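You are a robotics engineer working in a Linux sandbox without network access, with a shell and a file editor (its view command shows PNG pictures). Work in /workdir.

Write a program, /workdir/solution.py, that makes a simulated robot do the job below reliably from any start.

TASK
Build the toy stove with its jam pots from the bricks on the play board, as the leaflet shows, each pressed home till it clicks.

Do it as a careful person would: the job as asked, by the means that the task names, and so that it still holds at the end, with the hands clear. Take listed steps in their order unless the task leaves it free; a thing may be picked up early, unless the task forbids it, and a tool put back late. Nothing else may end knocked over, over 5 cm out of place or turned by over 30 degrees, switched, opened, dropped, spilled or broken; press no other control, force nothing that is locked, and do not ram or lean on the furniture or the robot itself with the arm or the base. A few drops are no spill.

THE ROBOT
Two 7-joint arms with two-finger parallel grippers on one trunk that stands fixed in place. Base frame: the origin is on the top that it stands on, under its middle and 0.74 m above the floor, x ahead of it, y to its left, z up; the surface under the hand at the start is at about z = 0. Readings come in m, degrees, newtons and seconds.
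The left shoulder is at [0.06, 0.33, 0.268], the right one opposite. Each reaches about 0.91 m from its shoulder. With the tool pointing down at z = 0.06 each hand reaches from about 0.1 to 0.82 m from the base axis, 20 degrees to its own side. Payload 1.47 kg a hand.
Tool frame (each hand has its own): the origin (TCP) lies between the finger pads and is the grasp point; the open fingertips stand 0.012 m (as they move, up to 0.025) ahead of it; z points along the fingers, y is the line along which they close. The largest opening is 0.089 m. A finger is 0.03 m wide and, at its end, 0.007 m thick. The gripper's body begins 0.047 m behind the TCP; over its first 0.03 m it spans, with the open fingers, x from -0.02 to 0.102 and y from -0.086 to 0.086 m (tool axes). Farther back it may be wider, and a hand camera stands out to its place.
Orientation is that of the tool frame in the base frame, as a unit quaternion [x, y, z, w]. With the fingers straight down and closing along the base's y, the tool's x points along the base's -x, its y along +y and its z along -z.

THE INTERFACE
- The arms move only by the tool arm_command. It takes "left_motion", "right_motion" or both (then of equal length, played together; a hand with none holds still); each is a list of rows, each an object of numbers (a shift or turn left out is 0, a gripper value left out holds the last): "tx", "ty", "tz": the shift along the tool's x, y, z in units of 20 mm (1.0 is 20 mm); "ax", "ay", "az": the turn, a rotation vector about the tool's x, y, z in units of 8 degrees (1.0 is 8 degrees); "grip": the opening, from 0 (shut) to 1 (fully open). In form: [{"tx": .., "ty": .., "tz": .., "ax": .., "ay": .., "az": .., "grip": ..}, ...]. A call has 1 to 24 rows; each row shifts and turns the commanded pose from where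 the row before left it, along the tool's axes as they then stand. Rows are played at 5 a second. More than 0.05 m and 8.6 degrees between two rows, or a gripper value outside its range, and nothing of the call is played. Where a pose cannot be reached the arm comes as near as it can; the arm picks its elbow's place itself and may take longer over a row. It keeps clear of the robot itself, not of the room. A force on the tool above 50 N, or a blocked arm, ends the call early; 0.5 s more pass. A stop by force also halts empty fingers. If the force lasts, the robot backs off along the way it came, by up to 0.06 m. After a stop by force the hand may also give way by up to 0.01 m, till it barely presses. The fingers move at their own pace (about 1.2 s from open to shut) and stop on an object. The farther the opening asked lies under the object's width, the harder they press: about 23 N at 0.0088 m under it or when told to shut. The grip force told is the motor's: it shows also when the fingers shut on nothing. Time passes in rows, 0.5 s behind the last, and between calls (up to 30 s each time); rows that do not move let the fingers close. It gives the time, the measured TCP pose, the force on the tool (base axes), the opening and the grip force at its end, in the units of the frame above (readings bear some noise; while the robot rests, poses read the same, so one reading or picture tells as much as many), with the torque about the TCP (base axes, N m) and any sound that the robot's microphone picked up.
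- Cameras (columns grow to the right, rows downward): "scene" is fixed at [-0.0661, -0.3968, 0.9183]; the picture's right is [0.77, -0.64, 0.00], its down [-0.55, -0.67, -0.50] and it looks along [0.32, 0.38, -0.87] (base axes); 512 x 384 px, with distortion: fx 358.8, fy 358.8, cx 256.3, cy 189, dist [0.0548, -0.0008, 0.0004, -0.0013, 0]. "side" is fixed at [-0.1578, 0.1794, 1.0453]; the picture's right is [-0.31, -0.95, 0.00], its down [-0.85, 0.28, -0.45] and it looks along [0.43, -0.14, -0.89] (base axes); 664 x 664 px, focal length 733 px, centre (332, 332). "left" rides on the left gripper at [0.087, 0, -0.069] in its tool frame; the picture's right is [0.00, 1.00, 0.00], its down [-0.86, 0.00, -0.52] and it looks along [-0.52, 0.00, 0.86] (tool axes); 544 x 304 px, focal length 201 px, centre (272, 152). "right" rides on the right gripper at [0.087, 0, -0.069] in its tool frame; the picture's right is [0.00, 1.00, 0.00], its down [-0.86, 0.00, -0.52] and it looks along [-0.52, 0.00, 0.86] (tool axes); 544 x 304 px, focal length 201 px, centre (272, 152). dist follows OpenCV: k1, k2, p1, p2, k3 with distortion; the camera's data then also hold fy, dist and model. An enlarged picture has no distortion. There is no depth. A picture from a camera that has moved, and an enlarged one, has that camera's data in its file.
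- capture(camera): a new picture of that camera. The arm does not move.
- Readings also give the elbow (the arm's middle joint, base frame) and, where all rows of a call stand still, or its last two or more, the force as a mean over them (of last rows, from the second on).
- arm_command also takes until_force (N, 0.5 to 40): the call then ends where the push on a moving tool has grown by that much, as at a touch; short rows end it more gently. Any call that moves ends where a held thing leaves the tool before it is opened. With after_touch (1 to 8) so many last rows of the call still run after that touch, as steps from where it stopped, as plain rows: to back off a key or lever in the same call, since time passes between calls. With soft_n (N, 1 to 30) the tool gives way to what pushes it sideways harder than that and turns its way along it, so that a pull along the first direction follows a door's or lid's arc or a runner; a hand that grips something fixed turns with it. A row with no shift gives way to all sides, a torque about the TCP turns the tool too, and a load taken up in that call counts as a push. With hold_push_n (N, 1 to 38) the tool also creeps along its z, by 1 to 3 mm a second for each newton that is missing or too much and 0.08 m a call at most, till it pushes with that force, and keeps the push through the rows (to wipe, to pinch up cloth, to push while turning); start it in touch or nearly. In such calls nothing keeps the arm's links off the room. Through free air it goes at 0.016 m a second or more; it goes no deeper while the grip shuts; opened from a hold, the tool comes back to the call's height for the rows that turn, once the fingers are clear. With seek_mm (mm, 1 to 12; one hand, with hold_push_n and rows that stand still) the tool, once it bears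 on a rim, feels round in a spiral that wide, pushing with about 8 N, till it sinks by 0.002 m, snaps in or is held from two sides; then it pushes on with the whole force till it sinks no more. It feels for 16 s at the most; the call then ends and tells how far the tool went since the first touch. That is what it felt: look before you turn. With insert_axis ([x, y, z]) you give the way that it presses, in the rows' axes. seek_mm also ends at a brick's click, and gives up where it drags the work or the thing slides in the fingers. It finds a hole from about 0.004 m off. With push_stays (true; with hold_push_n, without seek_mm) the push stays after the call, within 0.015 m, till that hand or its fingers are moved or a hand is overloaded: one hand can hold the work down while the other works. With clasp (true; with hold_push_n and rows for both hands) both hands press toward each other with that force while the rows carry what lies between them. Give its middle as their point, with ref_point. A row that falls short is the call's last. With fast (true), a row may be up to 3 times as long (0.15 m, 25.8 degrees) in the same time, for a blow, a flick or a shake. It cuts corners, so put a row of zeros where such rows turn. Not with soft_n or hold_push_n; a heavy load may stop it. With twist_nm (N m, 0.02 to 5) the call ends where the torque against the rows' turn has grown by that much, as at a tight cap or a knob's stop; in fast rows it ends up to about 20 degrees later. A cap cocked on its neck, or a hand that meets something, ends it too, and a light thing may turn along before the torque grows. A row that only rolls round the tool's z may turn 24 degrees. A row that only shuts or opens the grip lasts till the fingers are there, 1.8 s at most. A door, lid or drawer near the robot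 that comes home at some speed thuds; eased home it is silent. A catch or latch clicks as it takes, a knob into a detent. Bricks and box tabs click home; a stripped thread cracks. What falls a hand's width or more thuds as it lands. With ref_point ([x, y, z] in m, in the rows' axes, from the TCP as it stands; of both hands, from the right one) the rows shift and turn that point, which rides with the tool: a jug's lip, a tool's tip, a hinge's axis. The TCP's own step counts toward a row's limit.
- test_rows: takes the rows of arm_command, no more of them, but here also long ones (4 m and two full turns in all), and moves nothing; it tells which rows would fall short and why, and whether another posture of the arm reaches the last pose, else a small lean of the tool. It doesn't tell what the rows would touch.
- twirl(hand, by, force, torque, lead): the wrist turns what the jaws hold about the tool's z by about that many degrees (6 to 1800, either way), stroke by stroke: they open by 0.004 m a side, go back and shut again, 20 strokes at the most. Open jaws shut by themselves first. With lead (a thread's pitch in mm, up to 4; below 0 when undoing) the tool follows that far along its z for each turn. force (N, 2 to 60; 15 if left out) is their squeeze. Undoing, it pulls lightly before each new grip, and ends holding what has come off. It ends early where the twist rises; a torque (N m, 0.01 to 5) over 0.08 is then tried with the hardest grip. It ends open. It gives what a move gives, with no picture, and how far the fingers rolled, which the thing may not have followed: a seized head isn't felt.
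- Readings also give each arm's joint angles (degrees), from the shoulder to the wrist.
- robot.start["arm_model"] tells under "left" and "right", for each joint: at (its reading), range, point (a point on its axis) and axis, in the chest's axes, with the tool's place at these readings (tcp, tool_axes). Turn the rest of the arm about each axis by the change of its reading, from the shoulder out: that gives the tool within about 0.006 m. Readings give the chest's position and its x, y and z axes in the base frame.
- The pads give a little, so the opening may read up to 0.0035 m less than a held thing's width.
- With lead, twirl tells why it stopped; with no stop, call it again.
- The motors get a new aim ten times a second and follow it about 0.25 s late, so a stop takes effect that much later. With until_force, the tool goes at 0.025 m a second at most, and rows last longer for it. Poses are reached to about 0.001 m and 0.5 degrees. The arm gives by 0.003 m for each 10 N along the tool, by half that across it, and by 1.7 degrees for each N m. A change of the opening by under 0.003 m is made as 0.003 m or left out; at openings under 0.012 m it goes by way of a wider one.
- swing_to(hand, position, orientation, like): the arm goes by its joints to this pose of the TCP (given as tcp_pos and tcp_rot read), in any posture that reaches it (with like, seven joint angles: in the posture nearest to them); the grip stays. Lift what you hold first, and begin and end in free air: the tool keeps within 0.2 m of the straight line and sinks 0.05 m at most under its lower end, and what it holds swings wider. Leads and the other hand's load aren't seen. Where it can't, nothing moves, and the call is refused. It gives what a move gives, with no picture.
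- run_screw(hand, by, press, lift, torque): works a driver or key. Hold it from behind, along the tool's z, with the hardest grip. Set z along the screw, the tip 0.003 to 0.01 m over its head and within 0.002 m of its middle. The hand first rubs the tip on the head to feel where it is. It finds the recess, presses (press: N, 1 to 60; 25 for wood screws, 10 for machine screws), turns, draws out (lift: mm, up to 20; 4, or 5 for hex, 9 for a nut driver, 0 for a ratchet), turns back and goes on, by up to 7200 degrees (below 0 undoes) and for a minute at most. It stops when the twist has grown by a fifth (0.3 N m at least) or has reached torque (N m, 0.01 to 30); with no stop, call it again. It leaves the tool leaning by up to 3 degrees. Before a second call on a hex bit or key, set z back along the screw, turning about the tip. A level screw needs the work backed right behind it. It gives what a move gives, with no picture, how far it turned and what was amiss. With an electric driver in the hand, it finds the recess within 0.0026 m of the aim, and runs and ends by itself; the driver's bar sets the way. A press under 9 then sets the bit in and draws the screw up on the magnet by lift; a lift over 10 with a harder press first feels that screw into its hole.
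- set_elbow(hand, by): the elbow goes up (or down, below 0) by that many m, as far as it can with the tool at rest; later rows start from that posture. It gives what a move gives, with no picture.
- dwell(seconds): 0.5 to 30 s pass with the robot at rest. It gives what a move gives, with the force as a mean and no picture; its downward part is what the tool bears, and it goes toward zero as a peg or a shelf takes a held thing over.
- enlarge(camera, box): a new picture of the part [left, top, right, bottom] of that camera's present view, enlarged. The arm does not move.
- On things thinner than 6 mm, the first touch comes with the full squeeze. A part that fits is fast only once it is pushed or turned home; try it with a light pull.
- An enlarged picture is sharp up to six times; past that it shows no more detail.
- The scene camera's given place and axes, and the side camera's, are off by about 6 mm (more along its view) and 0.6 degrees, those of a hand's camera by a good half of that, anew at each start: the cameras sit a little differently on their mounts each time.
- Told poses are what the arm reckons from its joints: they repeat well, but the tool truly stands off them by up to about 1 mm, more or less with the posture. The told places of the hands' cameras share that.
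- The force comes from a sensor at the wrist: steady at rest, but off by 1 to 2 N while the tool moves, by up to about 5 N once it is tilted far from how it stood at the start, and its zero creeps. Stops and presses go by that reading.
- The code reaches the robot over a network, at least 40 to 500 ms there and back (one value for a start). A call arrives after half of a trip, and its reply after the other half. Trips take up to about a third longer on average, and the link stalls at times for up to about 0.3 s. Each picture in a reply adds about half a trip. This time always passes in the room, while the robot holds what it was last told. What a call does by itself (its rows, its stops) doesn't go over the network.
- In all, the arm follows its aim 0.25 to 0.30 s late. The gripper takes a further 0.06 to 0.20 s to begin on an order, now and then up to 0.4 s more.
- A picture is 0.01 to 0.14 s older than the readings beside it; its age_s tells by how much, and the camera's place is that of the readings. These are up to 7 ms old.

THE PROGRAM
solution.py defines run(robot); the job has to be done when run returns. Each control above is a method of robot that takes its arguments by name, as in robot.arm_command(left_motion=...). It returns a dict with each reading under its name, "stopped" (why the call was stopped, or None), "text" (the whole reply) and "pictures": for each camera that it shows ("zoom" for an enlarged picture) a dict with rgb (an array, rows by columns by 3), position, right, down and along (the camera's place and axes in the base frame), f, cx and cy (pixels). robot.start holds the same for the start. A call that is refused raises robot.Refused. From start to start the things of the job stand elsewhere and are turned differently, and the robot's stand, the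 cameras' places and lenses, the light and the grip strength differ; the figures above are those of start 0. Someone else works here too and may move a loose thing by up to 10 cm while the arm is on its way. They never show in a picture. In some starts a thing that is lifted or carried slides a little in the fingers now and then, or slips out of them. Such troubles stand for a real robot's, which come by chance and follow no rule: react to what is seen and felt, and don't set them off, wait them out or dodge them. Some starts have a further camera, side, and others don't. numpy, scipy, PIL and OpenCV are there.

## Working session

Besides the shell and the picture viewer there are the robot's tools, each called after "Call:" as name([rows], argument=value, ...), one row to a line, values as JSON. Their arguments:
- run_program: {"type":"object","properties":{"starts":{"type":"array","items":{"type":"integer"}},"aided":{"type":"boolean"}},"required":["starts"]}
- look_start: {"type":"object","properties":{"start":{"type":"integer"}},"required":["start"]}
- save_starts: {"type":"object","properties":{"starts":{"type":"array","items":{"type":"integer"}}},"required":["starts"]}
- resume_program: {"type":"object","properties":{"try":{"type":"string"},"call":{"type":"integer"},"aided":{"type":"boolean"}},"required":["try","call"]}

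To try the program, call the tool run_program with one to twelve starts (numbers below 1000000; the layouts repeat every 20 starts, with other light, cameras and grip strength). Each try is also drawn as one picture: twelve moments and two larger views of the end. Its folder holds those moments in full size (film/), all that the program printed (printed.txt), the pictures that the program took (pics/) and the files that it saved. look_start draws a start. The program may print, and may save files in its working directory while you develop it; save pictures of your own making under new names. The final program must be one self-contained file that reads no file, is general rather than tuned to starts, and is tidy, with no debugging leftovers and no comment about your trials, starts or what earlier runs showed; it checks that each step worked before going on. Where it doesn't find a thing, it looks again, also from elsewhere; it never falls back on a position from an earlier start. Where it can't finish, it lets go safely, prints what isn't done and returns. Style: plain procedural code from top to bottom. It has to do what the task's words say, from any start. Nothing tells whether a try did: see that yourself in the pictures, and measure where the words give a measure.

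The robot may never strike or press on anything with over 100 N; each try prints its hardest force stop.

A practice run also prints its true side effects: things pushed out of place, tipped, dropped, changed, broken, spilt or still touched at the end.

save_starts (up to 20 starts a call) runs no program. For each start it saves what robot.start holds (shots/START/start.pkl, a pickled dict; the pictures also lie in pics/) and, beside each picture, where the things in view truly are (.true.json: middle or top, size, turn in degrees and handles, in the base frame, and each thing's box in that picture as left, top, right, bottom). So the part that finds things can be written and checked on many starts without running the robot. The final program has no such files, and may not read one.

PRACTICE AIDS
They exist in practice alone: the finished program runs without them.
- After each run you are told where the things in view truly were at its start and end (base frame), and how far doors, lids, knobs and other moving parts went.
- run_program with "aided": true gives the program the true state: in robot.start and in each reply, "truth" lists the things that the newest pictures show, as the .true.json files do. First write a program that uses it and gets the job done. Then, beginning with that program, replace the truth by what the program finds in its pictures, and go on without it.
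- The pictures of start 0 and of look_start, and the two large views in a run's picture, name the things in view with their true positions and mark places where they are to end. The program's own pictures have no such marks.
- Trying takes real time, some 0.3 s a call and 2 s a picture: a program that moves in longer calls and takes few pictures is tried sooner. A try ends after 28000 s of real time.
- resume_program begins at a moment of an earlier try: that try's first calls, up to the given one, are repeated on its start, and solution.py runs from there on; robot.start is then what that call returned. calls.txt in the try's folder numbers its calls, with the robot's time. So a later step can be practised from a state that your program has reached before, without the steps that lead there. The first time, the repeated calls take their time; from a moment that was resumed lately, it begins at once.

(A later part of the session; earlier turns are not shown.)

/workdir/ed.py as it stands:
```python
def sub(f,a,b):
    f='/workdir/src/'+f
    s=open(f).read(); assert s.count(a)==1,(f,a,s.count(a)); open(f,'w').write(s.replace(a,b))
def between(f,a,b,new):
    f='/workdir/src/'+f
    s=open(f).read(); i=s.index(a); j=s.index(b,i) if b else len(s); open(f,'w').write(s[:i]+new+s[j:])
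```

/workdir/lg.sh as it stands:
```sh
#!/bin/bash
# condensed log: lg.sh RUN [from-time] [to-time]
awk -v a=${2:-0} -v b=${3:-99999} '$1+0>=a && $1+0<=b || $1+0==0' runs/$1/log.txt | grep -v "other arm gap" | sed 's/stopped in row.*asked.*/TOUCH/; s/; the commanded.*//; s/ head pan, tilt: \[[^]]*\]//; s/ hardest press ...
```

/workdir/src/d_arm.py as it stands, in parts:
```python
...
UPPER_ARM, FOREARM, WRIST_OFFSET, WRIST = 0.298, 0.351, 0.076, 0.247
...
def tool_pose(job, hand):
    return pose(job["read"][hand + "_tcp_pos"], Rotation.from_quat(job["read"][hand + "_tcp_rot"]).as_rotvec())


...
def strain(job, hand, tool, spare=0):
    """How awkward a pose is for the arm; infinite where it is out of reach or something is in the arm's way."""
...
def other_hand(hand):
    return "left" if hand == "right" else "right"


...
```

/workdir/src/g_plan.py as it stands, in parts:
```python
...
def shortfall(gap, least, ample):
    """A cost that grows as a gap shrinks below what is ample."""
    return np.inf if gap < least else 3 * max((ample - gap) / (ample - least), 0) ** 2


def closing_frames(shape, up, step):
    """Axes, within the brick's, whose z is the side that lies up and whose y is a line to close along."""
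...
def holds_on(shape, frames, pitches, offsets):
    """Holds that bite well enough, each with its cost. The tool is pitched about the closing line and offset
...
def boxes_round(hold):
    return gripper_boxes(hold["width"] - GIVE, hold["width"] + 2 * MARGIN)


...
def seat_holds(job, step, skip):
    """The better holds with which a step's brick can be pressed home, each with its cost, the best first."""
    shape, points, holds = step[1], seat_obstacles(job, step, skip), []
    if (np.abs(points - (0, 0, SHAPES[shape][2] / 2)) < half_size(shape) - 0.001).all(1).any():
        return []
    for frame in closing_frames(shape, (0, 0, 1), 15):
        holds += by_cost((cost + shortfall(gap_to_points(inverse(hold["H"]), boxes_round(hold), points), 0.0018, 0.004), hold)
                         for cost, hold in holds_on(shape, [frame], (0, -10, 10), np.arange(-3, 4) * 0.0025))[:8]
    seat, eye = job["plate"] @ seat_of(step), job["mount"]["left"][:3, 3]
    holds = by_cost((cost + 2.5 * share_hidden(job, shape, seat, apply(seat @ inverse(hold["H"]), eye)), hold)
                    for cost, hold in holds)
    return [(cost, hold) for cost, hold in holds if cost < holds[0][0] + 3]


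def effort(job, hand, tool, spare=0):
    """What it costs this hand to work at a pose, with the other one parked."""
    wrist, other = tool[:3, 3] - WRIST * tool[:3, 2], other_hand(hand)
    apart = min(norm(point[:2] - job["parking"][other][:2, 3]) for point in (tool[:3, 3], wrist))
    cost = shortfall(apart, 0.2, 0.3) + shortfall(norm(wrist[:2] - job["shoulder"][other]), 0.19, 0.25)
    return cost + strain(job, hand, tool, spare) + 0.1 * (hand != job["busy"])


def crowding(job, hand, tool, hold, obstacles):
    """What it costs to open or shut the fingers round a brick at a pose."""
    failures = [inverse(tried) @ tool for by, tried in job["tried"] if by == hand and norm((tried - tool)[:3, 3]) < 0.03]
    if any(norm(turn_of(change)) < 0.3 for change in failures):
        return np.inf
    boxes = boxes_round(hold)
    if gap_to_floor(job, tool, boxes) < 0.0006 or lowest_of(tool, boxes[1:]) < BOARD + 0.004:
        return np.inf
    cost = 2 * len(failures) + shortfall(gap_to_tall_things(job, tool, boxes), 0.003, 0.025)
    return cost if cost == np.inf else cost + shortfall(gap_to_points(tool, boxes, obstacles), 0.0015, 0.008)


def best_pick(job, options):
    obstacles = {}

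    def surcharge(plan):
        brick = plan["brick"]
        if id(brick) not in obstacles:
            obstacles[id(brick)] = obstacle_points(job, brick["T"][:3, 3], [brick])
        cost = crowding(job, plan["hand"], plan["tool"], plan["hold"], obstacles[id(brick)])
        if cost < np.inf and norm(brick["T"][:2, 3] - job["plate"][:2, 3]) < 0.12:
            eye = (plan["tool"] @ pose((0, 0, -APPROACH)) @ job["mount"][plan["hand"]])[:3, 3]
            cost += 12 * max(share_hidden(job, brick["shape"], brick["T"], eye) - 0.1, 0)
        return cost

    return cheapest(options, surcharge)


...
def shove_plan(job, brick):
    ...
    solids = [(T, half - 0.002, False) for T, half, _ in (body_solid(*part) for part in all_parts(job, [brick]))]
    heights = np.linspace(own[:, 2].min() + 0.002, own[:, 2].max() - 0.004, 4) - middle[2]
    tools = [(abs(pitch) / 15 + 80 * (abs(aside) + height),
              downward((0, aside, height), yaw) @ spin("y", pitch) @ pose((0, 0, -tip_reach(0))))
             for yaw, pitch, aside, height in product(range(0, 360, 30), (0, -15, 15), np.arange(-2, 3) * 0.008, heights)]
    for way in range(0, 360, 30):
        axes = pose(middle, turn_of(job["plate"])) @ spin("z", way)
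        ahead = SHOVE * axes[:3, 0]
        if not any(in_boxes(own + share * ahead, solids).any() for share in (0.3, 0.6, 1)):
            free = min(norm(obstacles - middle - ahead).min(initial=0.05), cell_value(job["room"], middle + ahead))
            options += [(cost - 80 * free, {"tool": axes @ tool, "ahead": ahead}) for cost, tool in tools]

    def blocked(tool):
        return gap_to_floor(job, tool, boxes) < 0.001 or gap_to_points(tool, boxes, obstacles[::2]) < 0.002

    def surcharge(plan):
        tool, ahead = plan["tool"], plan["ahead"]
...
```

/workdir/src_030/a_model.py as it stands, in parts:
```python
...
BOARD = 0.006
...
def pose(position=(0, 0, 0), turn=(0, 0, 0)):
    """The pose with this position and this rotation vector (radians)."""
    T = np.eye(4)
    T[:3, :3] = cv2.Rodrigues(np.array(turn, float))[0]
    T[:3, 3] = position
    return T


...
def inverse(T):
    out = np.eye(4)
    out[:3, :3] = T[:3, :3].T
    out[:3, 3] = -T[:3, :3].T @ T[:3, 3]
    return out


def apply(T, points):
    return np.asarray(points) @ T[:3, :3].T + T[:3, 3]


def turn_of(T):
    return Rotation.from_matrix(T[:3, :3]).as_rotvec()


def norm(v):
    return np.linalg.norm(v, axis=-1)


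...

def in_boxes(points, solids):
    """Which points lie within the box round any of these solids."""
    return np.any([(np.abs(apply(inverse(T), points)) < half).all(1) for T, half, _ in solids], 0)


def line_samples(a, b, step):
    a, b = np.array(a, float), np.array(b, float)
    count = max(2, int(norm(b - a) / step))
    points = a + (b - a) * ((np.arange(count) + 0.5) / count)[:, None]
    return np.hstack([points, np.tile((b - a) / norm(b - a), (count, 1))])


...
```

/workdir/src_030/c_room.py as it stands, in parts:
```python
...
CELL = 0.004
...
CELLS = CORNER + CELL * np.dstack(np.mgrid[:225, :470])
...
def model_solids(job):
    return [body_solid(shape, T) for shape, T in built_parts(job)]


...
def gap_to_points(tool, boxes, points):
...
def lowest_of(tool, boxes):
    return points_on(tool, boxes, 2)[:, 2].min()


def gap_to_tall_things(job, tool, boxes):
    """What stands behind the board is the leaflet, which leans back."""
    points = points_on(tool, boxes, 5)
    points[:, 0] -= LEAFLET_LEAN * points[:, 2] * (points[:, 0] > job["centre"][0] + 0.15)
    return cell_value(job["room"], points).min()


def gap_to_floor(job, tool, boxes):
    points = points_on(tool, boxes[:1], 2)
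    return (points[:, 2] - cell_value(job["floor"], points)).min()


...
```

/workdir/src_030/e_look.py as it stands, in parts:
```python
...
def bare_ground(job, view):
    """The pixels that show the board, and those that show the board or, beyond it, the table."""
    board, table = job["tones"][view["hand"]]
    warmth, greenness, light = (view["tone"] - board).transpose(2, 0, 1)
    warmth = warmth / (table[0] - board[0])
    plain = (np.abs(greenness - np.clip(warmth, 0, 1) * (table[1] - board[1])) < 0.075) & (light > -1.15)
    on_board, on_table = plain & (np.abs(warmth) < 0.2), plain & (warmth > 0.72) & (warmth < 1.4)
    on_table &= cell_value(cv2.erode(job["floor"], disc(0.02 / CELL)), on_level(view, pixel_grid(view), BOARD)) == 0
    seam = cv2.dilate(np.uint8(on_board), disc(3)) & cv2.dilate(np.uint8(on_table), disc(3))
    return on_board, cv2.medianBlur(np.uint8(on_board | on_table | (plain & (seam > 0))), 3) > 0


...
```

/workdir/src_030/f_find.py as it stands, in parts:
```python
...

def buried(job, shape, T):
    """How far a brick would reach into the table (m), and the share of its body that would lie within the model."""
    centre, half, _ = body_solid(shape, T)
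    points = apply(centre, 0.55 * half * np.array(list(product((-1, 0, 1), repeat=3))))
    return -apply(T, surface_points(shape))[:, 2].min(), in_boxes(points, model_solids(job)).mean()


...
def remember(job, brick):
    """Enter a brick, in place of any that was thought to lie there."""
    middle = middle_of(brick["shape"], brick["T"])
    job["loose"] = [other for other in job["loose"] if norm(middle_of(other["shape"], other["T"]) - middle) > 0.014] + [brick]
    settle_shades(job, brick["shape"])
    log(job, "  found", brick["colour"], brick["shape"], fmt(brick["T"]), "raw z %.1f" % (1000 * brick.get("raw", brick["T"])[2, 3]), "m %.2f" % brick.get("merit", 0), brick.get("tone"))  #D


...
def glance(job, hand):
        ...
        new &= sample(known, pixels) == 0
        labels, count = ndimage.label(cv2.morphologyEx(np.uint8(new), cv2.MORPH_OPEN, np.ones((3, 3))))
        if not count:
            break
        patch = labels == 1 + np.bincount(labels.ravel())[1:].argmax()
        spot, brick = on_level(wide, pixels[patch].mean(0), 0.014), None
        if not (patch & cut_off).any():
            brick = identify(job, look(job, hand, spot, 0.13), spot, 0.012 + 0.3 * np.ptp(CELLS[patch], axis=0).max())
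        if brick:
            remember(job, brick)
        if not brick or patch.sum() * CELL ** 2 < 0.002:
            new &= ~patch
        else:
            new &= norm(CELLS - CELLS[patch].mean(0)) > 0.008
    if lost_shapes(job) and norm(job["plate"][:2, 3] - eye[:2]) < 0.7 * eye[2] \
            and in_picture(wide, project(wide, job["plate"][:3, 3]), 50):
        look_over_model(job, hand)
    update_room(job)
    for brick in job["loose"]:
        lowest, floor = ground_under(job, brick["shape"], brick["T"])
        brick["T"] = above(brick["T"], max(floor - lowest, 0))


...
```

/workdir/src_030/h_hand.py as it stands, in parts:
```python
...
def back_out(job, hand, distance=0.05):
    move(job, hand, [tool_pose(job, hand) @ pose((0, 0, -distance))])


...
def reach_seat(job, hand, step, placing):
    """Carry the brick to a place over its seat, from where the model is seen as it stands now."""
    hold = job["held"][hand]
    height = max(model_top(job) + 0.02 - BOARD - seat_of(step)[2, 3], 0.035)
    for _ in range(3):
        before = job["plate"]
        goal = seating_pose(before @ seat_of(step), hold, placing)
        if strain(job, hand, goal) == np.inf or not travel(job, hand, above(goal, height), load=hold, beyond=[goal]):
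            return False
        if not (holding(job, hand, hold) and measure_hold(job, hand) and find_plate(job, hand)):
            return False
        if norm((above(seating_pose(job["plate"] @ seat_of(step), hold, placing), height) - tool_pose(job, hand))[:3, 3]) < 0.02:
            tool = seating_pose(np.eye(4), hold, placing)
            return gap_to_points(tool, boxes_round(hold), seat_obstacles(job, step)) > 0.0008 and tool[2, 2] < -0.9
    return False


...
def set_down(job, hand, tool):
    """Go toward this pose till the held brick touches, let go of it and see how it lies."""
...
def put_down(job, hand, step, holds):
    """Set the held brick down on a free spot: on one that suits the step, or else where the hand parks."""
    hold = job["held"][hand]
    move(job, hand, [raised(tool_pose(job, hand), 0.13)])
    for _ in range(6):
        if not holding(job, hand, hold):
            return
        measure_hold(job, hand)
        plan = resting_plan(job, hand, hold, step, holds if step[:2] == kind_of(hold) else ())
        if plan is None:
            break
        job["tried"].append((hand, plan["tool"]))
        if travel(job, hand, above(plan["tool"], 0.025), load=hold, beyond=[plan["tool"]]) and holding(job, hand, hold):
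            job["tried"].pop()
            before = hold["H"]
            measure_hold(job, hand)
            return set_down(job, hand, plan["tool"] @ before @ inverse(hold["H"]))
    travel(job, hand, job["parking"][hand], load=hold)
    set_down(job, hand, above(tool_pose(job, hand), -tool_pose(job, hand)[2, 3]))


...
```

```bash
cd /workdir && cat > p.py <<'EOF'
from ed import *
sub('e_look.py','''    """The pixels that show the board, and those that show the board or, beyond it, the table."""''','''    """The pixels that show the board, and those that show the board or, beyond it, the table. Shade is warmer."""''')
sub('e_look.py','''    on_board, on_table = plain & (np.abs(warmth) < 0.2), plain & (warmth > 0.72) & (warmth < 1.4)
''','''    on_board = plain & (warmth > -0.2) & (warmth < 0.2 + 0.28 * np.clip(-light, 0, 0.6))
    on_table = plain & (warmth > 0.72) & (warmth < 1.4)
''')
between('a_model.py','def in_boxes','def line_samples','''def in_solids(points, solids):
    """Which points lie within any of these solids."""
    out = np.zeros(len(points), bool)
    for T, half, is_round in solids:
        local = np.abs(apply(inverse(T), points)) / half
        out |= (local < 1).all(1) & ((norm(local[:, :2]) < 1) | (not is_round))
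    return out


''')
sub('g_plan.py','in_boxes(','in_solids(')
sub('f_find.py','''def buried(job, shape, T):
    """How far a brick would reach into the table (m), and the share of its body that would lie within the model."""''','''def buried(shape, T, others):
    """How far a brick would reach into the table (m), and the share of its body that would lie within other things."""''')
sub('f_find.py','in_boxes(points, model_solids(job)).mean()','in_solids(points, others).mean()')
sub('f_find.py','buried(job, shape, T)','buried(shape, T, others)')
sub('f_find.py','''        if brick:
            remember(job, brick)
        if not brick or patch.sum() * CELL ** 2 < 0.002:
            new &= ~patch
        else:
            new &= norm(CELLS - CELLS[patch].mean(0)) > 0.008
''','''        before = len(job["loose"])
        if brick:
            remember(job, brick)
        if len(job["loose"]) <= before or patch.sum() * CELL ** 2 < 0.002:
            new &= ~patch
''')
between('g_plan.py','def effort','def best_pick','''def effort(job, hand, tool, spare=0):
    """What it costs this hand to work at a pose, with the other one parked. Poses that failed are shunned."""
    failures = [inverse(tried) @ tool for by, tried in job["tried"] if by == hand and norm((tried - tool)[:3, 3]) < 0.03]
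    if any(norm(turn_of(change)) < 0.3 for change in failures):
        return np.inf
    tips, wrist, camera = apply(tool, [(0, 0, 0), (0, 0, -WRIST), (0.1, 0, -0.1)])[:, :2]
    parked, shoulder = job["parking"][other_hand(hand)][:2, 3], job["shoulder"][other_hand(hand)]
    cost = shortfall(min(norm(tips - parked), norm(wrist - parked)), 0.2, 0.3)
    cost += shortfall(min(norm(wrist - shoulder), norm(camera - shoulder) + 0.03), 0.165, 0.25)
    return cost + strain(job, hand, tool, spare) + 2 * len(failures) + 0.1 * (hand != job["busy"])


def crowding(job, tool, hold, obstacles):
    """What it costs to open or shut the fingers round a brick at a pose."""
    boxes = boxes_round(hold)
    if gap_to_floor(job, tool, boxes) < 0.0006 or lowest_of(tool, boxes[1:]) < BOARD + 0.004:
        return np.inf
    cost = shortfall(gap_to_tall_things(job, tool, boxes), 0.003, 0.025)
    return cost if cost == np.inf else cost + shortfall(gap_to_points(tool, boxes, obstacles), 0.0015, 0.008)


''')
sub('g_plan.py','crowding(job, plan["hand"], plan["tool"],','crowding(job, plan["tool"],')
sub('g_plan.py','crowding(job, hand, tool, hold,','crowding(job, tool, hold,')
sub('g_plan.py','''    for frame in closing_frames(shape, (0, 0, 1), 15):
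''','''    for frame, pitch in product(closing_frames(shape, (0, 0, 1), 15), (0, -10, 10)):
''')
sub('g_plan.py','''holds_on(shape, [frame], (0, -10, 10), np.arange(-3, 4) * 0.0025))[:8]''','''holds_on(shape, [frame], [pitch], np.arange(-3, 4) * 0.0025))[:3 if pitch else 6]''')
sub('h_hand.py','''beyond=[goal]):
            return False
        if not (holding''','''beyond=[goal]):
            job["tried"].append((hand, goal))
            return False
        if not (holding''')
sub('h_hand.py','''            return set_down(job, hand, plan["tool"] @ before @ inverse(hold["H"]))
''','''            return set_down(job, hand, plan["tool"] @ before @ inverse(hold["H"]))
        if tool_pose(job, hand)[2, 3] < 0.12:
            back_out(job, hand, 0.04)
''')
EOF
python3 p.py; ./build.sh; grep -n "effort(" src/*.py | grep -v "^src/g_plan"; python3 simplan.py -v runs/031_start51; python3 simplan.py runs/031_start33 runs/030_start27 runs/031_start28 runs/031_start35
```

```text
2254 solution.py
src/f_find.py:383:        if effort(job, hand, tool) < 2 and gap_to_tall_things(job, tool, gripper_boxes(OPENING, OPENING)) > 0.03:
src/f_find.py:391:        worth = [weights[seen].sum() / (3 + effort(job, hand, tool) + (hand != job["busy"])) for hand, tool, seen in views]
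src/h_hand.py:228:        options.append((effort(job, hand, tool) + 10 * share_hidden(job, shape, T, (tool @ job["mount"][hand])[:3, 3]), tool))
src/h_hand.py:258:        options.append((effort(job, hand, seat @ tool) + turn + 200 * abs(offset), {"tool": tool}))
runs/031_start51 {'left': np.float64(0.5539000000000001), 'right': np.float64(0.5701)}
   ('black', '2x3 brick') l c3.7 at [0.23 0.62] lean 10 roll 136 r 0.36 | holds 48 place [ 4.3 -0.  35. ] yaw 180 0.3s
   ('white', '2x3 brick') r c5.7 at [0.39 0.14] lean 0 roll 274 r 0.58 | holds 24 place [ 0.   2.5 31.4] yaw -90 0.2s
   ('white', '2x3 brick') l c4.5 at [0.47 0.49] lean 21 roll 173 r 0.53 | holds 24 place [-0.  -6.6 33.6] yaw 90 0.2s
   ('orange', '2x3 brick') l c3.5 at [0.4  0.26] lean 10 roll 260 r 0.35 | holds 48 place [ 4.3 -0.  35. ] yaw 180 0.2s
   ('white', '2x3 brick') RELAY l c3.7 at [0.24 0.35] lean 12 roll 166 r 0.24 -> [334. 220.   6.] rv [-0. -0. 60.] c0.1 1.4s 0.2s
   ('white', '2x3 brick') r c5.9 at [0.34 0.22] lean 0 roll 87 r 0.61 | holds 24 place [ 0.   2.5 31.4] yaw -90 0.2s
   ('white', '2x3 brick') RELAY l c4.7 at [0.45 0.41] lean 13 roll 161 r 0.34 -> [334. 220.   6.] rv [ 0. -0. 90.] c0.1 0.8s 0.2s
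   ('white', '2x3 brick') l c3.2 at [0.34 0.22] lean 0 roll 202 r 0.30 | holds 24 place [-0.  -5.  31.4] yaw 90 0.2s
   ('grey', '3x3 plate') r c7.2 at [ 0.4  -0.07] lean 0 roll 88 r 0.43 | holds 24 place [-0.   0.  24.7] yaw -0 0.1s
   ('grey', '3x3 plate') r c9.9 at [0.09 0.13] lean 10 roll 281 r 0.47 | holds 24 place [ 9.1  0.  26.9] yaw -0 0.3s
   ('white', '1x6 brick') r c3.4 at [0.25 0.06] lean 0 roll 190 r 0.44 | holds 24 place [-0.   0.  32.9] yaw -0 0.1s
   ('purple', 'round brick') r c5.0 at [ 0.11 -0.09] lean 10 roll 91 r 0.25 | holds 37 place [-0.  -0.7 35. ] yaw -90 0.7s
   ('blue', 'round brick') l c4.0 at [0.31 0.48] lean 10 roll 281 r 0.28 | holds 37 place [-0.  -0.7 35. ] yaw -90 0.9s
   ('red', 'round plate') r c6.1 at [ 0.19 -0.12] lean 10 roll 240 r 0.26 | holds 66 place [-1.6 -2.8 28.3] yaw -120 0.4s
   ('blue', 'round brick') l c3.2 at [0.34 0.57] lean 23 roll 230 r 0.44 | holds 288 place [ 0.   4.3 31.5] yaw -90 1.4s
   ('yellow', '1x2 brick') RELAY l c4.5 at [0.18 0.41] lean 24 roll 168 r 0.24 -> [334. 220.   6.] rv [  0.  -0. -30.] c0.1 0.6s 0.2s
   ('yellow', '1x2 brick') l c4.4 at [0.33 0.22] lean 10 roll 173 r 0.34 | holds 24 place [-0.7  0.  37.7] yaw 180 0.2s
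   ('black', 'round plate') r c4.0 at [ 0.16 -0.01] lean 0 roll 66 r 0.33 | holds 132 place [-0.   0.  26.1] yaw -30 0.8s
   ('red', 'small round brick') l c5.4 at [0.22 0.41] lean 10 roll 185 r 0.22 | holds 21 place [ 4.8 -4.8 31.7] yaw 135 2.1s
   time 11.8
runs/031_start33 {'left': np.float64(0.6460000000000001), 'right': np.float64(0.526)}
   ('black', '2x3 brick') RELAY l c5.4 at [0.13 0.44] lean 24 roll 198 r 0.22 -> [398. 188.   6.] rv [ 0. -0. 60.] c0.3 0.6s 0.2s
   ('white', '2x3 brick') RELAY l c6.8 at [0.51 0.44] lean 33 roll 186 r 0.32 -> [398. 188.   6.] rv [0. 0. 0.] c0.3 0.8s 0.3s
   ('black', 'round plate') RELAY r c7.3 at [ 0.24 -0.15] lean 24 roll 218 r 0.32 -> [366. 156.   6.] rv [  0.  -0. 150.] c0.7 1.3s 0.2s
   time 11.2
runs/030_start27 {'left': np.float64(0.6020000000000001), 'right': np.float64(0.526)}
   ('white', '2x3 brick') RELAY l c2.0 at [0.37 0.39] lean 0 roll 68 r 0.31 -> [398. 252.   6.] rv [ 0.  0. 60.] c0.1 2.3s 0.2s
   ('orange', '2x3 brick') RELAY l c5.5 at [0.5  0.34] lean 6 roll 30 r 0.43 -> [398. 252.   6.] rv [  0.   0. 150.] c0.1 0.8s 0.2s
   ('red', 'round plate') RELAY r c9.4 at [0.08 0.05] lean 24 roll 135 r 0.44 -> [398. 252.   6.] rv [  0.  -0. -90.] c0.7 0.5s 0.2s
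   ('yellow', '1x2 brick') l c7.0 at [0.18 0.49] lean 10 roll 165 r 0.24 | holds 24 place [ 0.  11.8 35. ] yaw -90 0.2s
   ('black', 'round plate') r c7.1 at [ 0.1  -0.05] lean 10 roll 68 r 0.27 | holds 132 place [-2.1  3.7 28.3] yaw -60 0.9s
   time 12.4
runs/031_start28 {'left': np.float64(0.3542), 'right': np.float64(0.5698000000000001)}
   ('purple', 'round brick') RELAY r c4.6 at [ 0.25 -0.39] lean 24 roll 232 r 0.24 -> [398.  -4.   6.] rv [  0.  -0. -90.] c0.2 2.0s 0.2s
   ('blue', 'round brick') RELAY l c6.0 at [0.01 0.22] lean 24 roll 170 r 0.21 -> [398.  28.   6.] rv [   0.    0. -120.] c0.2 2.1s 0.2s
   ('yellow', '1x2 brick') RELAY r c35.4 at [0.5  0.12] lean 0 roll 288 r 0.63 -> [366.     5.6   13.75] rv [90.  0.  0.] c30.2 1.0s 0.5s
   ('yellow', '1x2 brick') RELAY r c6.7 at [ 0.37 -0.02] lean 35 roll 61 r 0.35 -> [366.    -4.     7.56] rv [  0.   0. 180.] c1.0 0.5s 0.4s
   ('black', 'round plate') RELAY r c7.5 at [ 0.1  -0.21] lean 24 roll 182 r 0.23 -> [398.  -4.   6.] rv [   0.   -0. -120.] c0.2 0.8s 0.2s
   time 17.0
runs/031_start35 {'left': np.float64(0.5061), 'right': np.float64(0.5699000000000001)}
   ('black', '2x3 brick') RELAY l c5.5 at [0.04 0.43] lean 35 roll 176 r 0.25 -> [430.  60.   6.] rv [ 0. -0. 90.] c0.5 0.6s 0.4s
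   ('purple', 'round brick') RELAY l c6.0 at [0.1  0.02] lean 24 roll 277 r 0.28 -> [398. 220.   6.] rv [   0.   -0. -150.] c0.3 1.7s 0.2s
   ('red', 'small round brick') RELAY l c5.2 at [0.15 0.23] lean 24 roll 173 r 0.24 -> [366. 188.   6.] rv [-0. -0. 90.] c0.1 3.2s 0.3s
   time 15.5
```

```bash
cd /workdir && W=200 ./lg.sh 031_start35 680 860 | grep -v "elbow\|lifted" | cut -c1-170 | head -120; grep -n "picture" runs/031_start35/log.txt | awk '$2>680 && $2<860 {printf "%s:%s ", $2,$4}'
```

```text
 680.2 > r 3 [270.1 125.5 109.3] yaw -87.9 lean 0.2 F [-0.7, -0.2, 0.0] w 55.6 0
 680.2 picture 91 right zoom 1.9
 680.2 plate [276.6 160.8 6. ] [ -0.1 -0. -88.1] q 0.76 outline 0.000
 680.2 proud [ 0. 0. -0.] [ 0.6 -0. -0. ] q 0.84
 680.2 STEP 7 ('grey', '3x3 plate', 1, 1, 0.0384, 0)
 680.2 plan right direct grey cost 4.79 tool [271. -50.6 30.7] [180. 0. -47.7] H [ 0. 0. 24.7] [180. 0. -90.]
 686.6 > r 22 [271.1 -51. 89.8] yaw 132.2 lean 0.2 F [-1.1, -0.1, 0.2] w 55.6 0
 686.6 picture 92 right zoom 2.7
 686.6 found grey 3x3 plate [272.1 -50.5 6. ] [ 0. 0. 42.1] raw z 6.0 m 0.64 [-0.01 0.03 -0.03 -2.06]
 686.6 again [ 0.9 -0.7 0. ] [ 0. 0. -0.1]
 689.0 > r 2 [272.2 -50.6 70.6] yaw 132.2 lean 0.2 F [-0.9, -0.4, 0.1] w 55.6 0
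 691.9 > r 10 {'until_force': 6} [272.1 -50.2 31. ] yaw 132.2 lean 0.3 F [-1.0, 0.0, 0.3] w 55.6 0
 693.8 > r 1 [272.1 -50.1 31. ] yaw 132.2 lean 0.3 F [-1.1, 0.1, 0.3] w 47.5 20
 695.0 > r 2 [272.4 -50.1 60.8] yaw 132.2 lean 0.3 F [-0.8, -0.4, -0.1] w 47.5 21
 700.5 > r 22 [268. 184.1 111.5] yaw -88.4 lean 0.6 F [-0.5, -0.5, 0.1] w 47.5 21
 700.5 picture 93 right zoom 2.3
 700.5 hold [ 0.3 -0.8 -0.1] [ 0.2 -0.5 -0.5] q 0.81 H [ 0.9 -0.1 25.1] [-179.5 0.3 -89.4]
 700.5 picture 94 right zoom 1.7
 700.5 plate [276.7 160.8 6.2] [ -0.2 -0.1 -88.1] q 0.77 outline 0.000
 702.8 > r 2 [268. 183.5 107.8] yaw -87.5 lean 0.6 F [-0.6, -0.4, 0.0] w 47.5 20
 705.0 > r 7 {'until_force': 6} [267.6 183.8 83.9] yaw -87.4 lean 0.9 F [-0.7, -0.5, 0.1] w 47.5 21
 705.0 picture 95 right zoom 1.7
 705.0 hold [-0.1 0.1 -0.2] [ 0. 0. -0.] q 0.80 H [ 0.8 0. 25.3] [-179.5 0.3 -89.4]
 705.0 plate [276.6 160.9 6.1] [ -0.2 0.1 -88.1] q 0.81 outline 0.000
 705.0 hover [-0.4 -0.1 7.7] [ -0.1 0.5 -89.9]
 707.0 > r 2 [268.5 182.8 81.5] yaw -87.4 lean 0.4 F [-0.6, -0.1, 0.1] w 47.5 21
 708.2 > r 2 [267.8 183.5 82.5] yaw -87.4 lean 0.9 F [-0.7, -0.2, 0.4] w 47.5 20
 708.2 before [ 0.1 -0.4 6.3] [-0.2 0. 0.1]
 710.1 > r 8 {'until_force': 4} [267.6 184. 80. ] yaw -87.4 lean 0.9 F [-0.5, -0.3, 0.6] w 47.5 20 TOUCH
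 712.1 > r 5 {'hold_push_n': 13} [267.8 184.9 79.4] yaw -87.4 lean 0.7 F [-1.2, -1.1, 11.8] w 47.5 21
 714.0 > r 5 {'hold_push_n': 18} [267.8 184.9 79.4] yaw -87.4 lean 0.9 F [-0.8, 0.5, 15.2] w 47.5 21
 716.0 > r 5 {'hold_push_n': 22} [267.9 185. 78.9] yaw -87.6 lean 1.2 F [-0.7, -0.2, 20.6] w 47.5 21
 717.9 > r 5 {'hold_push_n': 26} [267.5 184. 72.3] yaw -87.5 lean 0.9 F [-2.8, -4.6, 25.7] w 47.5 20
 719.7 > r 5 {'hold_push_n': 17} [267.5 184. 72.3] yaw -87.5 lean 0.9 F [-1.3, -0.3, 18.0] w 47.5 21
 721.5 > r 5 {'hold_push_n': 9} [267.5 184. 72.3] yaw -87.5 lean 0.8 F [-1.0, 0.1, 11.0] w 47.5 21
 722.7 > r 2 [267.5 184. 72.5] yaw -87.6 lean 0.6 F [-0.9, 0.0, 7.6] w 47.5 20
 722.7 after False [ 0.3 -0.7 -3.7] [-0. -0. -0.1]
 722.7 picture 96 right zoom 1.6
 722.7 hold [ 0.4 -1. 7.6] [0.9 0.1 0.3] q 0.77 H [ 1.9 -0.4 17.7] [-178.5 0.2 -89.7]
 722.7 plate [275.8 161. 6.1] [ -0.1 -0.1 -87.8] q 0.79 outline 0.000
 722.7 sits [-1.3 0.2 4. ] [ 0.8 -0.2 -90. ]
 724.9 > r 2 [267.1 182.3 79.4] yaw -87.5 lean 0.4 F [-0.9, 0.0, 0.0] w 47.5 20
 724.9 picture 97 right zoom 1.5
 724.9 plate [275.6 159.5 6.4] [ -0.2 0. -87.8] q 0.79 outline 0.000
 727.4 > r 3 [267. 182.9 103.6] yaw -87.6 lean 1.1 F [-0.6, -0.4, 0.0] w 47.5 20
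 727.4 picture 98 right zoom 2.1
 727.4 hold [-0.2 0.1 -0. ] [-0.2 0. 0. ] q 0.79 H [ 1.8 -0.2 17.7] [-178.7 0.2 -89.7]
 727.4 picture 99 right zoom 1.7
 727.4 plate [275.4 159.6 6.2] [ -0.2 -0.1 -87.8] q 0.77 outline 0.000
 729.8 > r 2 [266.8 180.5 99.4] yaw -87.5 lean 1.6 F [-0.8, 0.1, -0.2] w 47.5 20
 732.0 > r 7 {'until_force': 6} [266.9 181.3 76.6] yaw -87.5 lean 1.2 F [-0.3, -0.4, 0.1] w 47.5 20
 732.0 picture 100 right zoom 1.6
 732.0 hold [ 0.1 -0.2 0.1] [-0.2 0.1 -0. ] q 0.76 H [ 2. -0.3 17.6] [-178.9 0.1 -89.7]
 732.0 plate [275.5 159.6 6.1] [ -0.2 -0. -87.8] q 0.79 outline 0.000
 732.0 hover [-0.3 -0.3 8.2] [ -0.1 -0.2 -89.9]
 733.9 > r 2 [266.5 180.6 73.6] yaw -87.6 lean 1.1 F [-0.7, 0.0, 0.4] w 47.5 20
 733.9 before [0.4 0.2 5.2] [-0. 0.3 -0. ]
 735.5 > r 7 {'until_force': 4} [266.9 181. 73.1] yaw -87.6 lean 1.1 F [-0.6, 0.1, 0.8] w 47.5 20 TOUCH
 737.3 > r 5 {'hold_push_n': 13} [267. 181.2 72.6] yaw -87.4 lean 1.2 F [-0.9, 0.2, 10.2] w 47.5 20
 754.3 > r 5 {'hold_push_n': 13, 'seek_mm': 3} [266.9 184.2 72.5] yaw -86.7 lean 1.1 F [-4.9, 0.8, 5.5] w 47.5 20 the right tool went since the first touch: [-0.0001, 0.0
 756.1 > r 5 {'hold_push_n': 9} [267.3 184.2 72.4] yaw -87.6 lean 0.9 F [-2.0, -1.7, 9.7] w 47.5 20
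 757.3 > r 2 [267.3 184.2 72.5] yaw -87.6 lean 0.9 F [-2.7, -3.0, 6.6] w 47.5 20
 757.3 after False [-0.3 -3.3 4.1] [ 0.3 -0.5 -0. ]
 757.3 picture 101 right zoom 1.6
 757.3 hold [-0.1 0.2 0.2] [0. 0. 0.1] q 0.78 H [ 1.8 -0.2 17.4] [-178.8 0. -89.8]
 757.3 plate [275.6 161. 6.2] [ -0.1 -0.1 -87.9] q 0.78 outline 0.000
 757.3 sits [-1.6 0.3 4.3] [ 0.4 -0.6 -89.9]
 759.2 > r 2 [268. 183.5 81.4] yaw -87.6 lean 0.8 F [-0.9, -0.2, 0.1] w 47.5 20
 759.2 picture 102 right zoom 1.5
 759.2 plate [275.6 161.1 6.1] [ -0.1 -0.1 -87.9] q 0.79 outline 0.000
 761.8 > r 3 [267.3 182.1 103. ] yaw -87.6 lean 1.0 F [-0.9, -0.2, 0.0] w 47.5 20
 761.8 picture 103 right zoom 2.1
 761.8 hold [-0.1 -0.3 -0.5] [ 0.1 -0.1 -0.1] q 0.82 H [ 2.1 -0. 17.8] [-178.7 0.1 -89.8]
 761.8 picture 104 right zoom 1.6
 761.8 plate [275.6 161.3 6.3] [ -0.1 -0.2 -87.9] q 0.76 outline 0.000
 764.1 > r 2 [266.3 182.6 99.7] yaw -87.6 lean 1.5 F [-1.0, 0.1, -0.2] w 47.5 20
 766.4 > r 7 {'until_force': 6} [267.4 182.7 76. ] yaw -87.6 lean 1.5 F [-1.0, -0.3, 0.1] w 47.5 20
 766.4 picture 105 right zoom 1.6
 766.4 hold [ 0.4 -0.1 0.5] [-0. -0.1 -0.1] q 0.77 H [ 2.2 -0.5 17.4] [-178.7 0.2 -89.7]
 766.4 plate [275.4 161.3 6.2] [ -0.1 -0.1 -87.9] q 0.80 outline 0.000
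 766.4 hover [-0.2 0.3 7.7] [ -0.2 0.1 -90. ]
 768.2 > r 2 [267.1 181.8 74.4] yaw -87.6 lean 1.0 F [-0.8, -0.2, 0.0] w 47.5 20
 769.4 > r 2 [267.4 183.1 75.2] yaw -87.6 lean 1.0 F [-0.9, -0.2, 0.0] w 47.5 20
 770.6 > r 2 [266.9 181.9 73.3] yaw -87.6 lean 1.5 F [-0.7, -0.8, 0.2] w 47.5 20
 770.6 before [0.2 0.4 5. ] [-0.2 0.1 -0. ]
 772.1 > r 7 {'until_force': 4} [266.9 182.4 73.2] yaw -87.6 lean 1.5 F [-0.6, -0.2, 0.2] w 47.5 20 TOUCH
 773.9 > r 5 {'hold_push_n': 13} [266.9 182.7 72.7] yaw -87.6 lean 1.5 F [-0.5, 1.0, 10.5] w 47.5 20
 790.9 > r 5 {'hold_push_n': 13, 'seek_mm': 3} [266.8 185.4 72.7] yaw -86.5 lean 1.2 F [-5.3, 1.3, 7.1] w 47.5 20 the right tool went since the first touch: [-0.0002, 0.0
 792.7 > r 5 {'hold_push_n': 9} [267. 185.3 72.6] yaw -87.3 lean 0.8 F [-0.6, 0.2, 8.6] w 47.5 20
 793.9 > r 2 [266.9 185.2 72.7] yaw -87.3 lean 0.8 F [-2.7, -1.2, 5.7] w 47.5 20
 793.9 after False [ 0.1 -2.7 4.4] [ 0.4 -0.1 0.2]
 793.9 picture 106 right zoom 1.6
 793.9 hold [-0.3 0.1 -0. ] [-0.2 0. 0. ] q 0.80 H [ 2. -0.1 17.4] [-178.9 0.2 -89.7]
 793.9 plate [275.5 162.4 6.3] [ -0.1 -0.1 -87.8] q 0.79 outline 0.000
 793.9 sits [-1.4 0.1 4.5] [ 0.3 -0.2 -89.8]
 795.8 > r 2 [267.6 184.4 81.3] yaw -87.2 lean 0.7 F [-0.7, -0.4, 0.1] w 47.5 20
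 795.8 picture 107 right zoom 1.5
 795.8 plate [275.4 162.1 6.2] [ -0.1 -0.1 -87.8] q 0.78 outline 0.000
 798.3 > r 3 [266.7 183.7 103.5] yaw -87.2 lean 0.6 F [-0.9, -0.2, 0.3] w 47.5 20
 798.3 picture 108 right zoom 2.1
 798.3 hold [-0. 0.2 -0.7] [0.1 0.1 0. ] q 0.80 H [ 1.9 -0.1 18.1] [-178.8 0.1 -89.7]
 798.3 picture 109 right zoom 1.7
 798.3 plate [275.4 162.1 6.1] [ -0.2 -0.2 -87.9] q 0.77 outline 0.000
 800.8 > r 2 [266.7 183.8 99.1] yaw -87.7 lean 1.2 F [-1.0, -0.3, 0.2] w 47.5 20
 802.9 > r 6 {'until_force': 6} [266.6 183.9 77.3] yaw -87.7 lean 1.2 F [-0.5, -0.6, 0.1] w 47.5 20
 802.9 picture 110 right zoom 1.6
 802.9 hold [ 0.3 -0.1 0.3] [ 0.1 -0. -0.1] q 0.79 H [ 2. -0.4 17.8] [-178.8 0.1 -89.6]
 802.9 plate [275.5 162.1 6. ] [ -0.1 -0.1 -87.9] q 0.80 outline 0.000
 802.9 hover [-0.3 -0.6 8.8] [ -0. 0.2 -90.2]
 804.9 > r 2 [267.2 183. 74. ] yaw -87.3 lean 1.4 F [-1.1, -0.4, 0.1] w 47.5 20
 804.9 before [0.1 0.3 5.5] [-0.2 -0.4 0.2]
 806.5 > r 8 {'until_force': 4} [267.5 183.3 73. ] yaw -87.3 lean 1.4 F [-1.4, -0.3, 0.7] w 47.5 20 TOUCH
 808.3 > r 5 {'hold_push_n': 13} [267.6 183.7 72.5] yaw -87.2 lean 1.3 F [-1.7, -0.7, 10.6] w 47.5 20
 825.4 > r 5 {'hold_push_n': 13, 'seek_mm': 3} [266.7 186.6 72.6] yaw -87.7 lean 1.4 F [-5.4, -0.6, 7.5] w 47.5 20 the right tool went since the first touch: [-0.0005, 0.
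 827.1 > r 5 {'hold_push_n': 9} [266.6 186.8 72.7] yaw -87.0 lean 1.4 F [-2.9, -0.4, 8.4] w 47.5 20
 828.3 > r 2 [266.6 186.9 72.6] yaw -87.0 lean 1.4 F [-3.4, -2.3, 6.8] w 47.5 20
 828.3 after False [ 0.7 -3.5 4.1] [ 0.2 -1. 0.5]
 828.3 picture 111 right zoom 1.6
 828.3 hold [-0.5 0.2 -0. ] [ 0.3 -0.1 0. ] q 0.80 H [ 1.8 0. 17.8] [-178.5 0.3 -89.7]
 828.3 plate [275.1 161.9 6.1] [ -0.1 -0.1 -87.4] q 0.78 outline 0.000
680.2:91 686.6:92 700.5:93 700.5:94 705.0:95 722.7:96 724.9:97 727.4:98 727.4:99 732.0:100 757.3:101 759.2:102 761.8:103 761.8:104 766.4:105 793.9:106 795.8:107 798.3:108 798.3:109 802.9:110 828.3:111 830.3:112 832.6:113 852.1:114 
```

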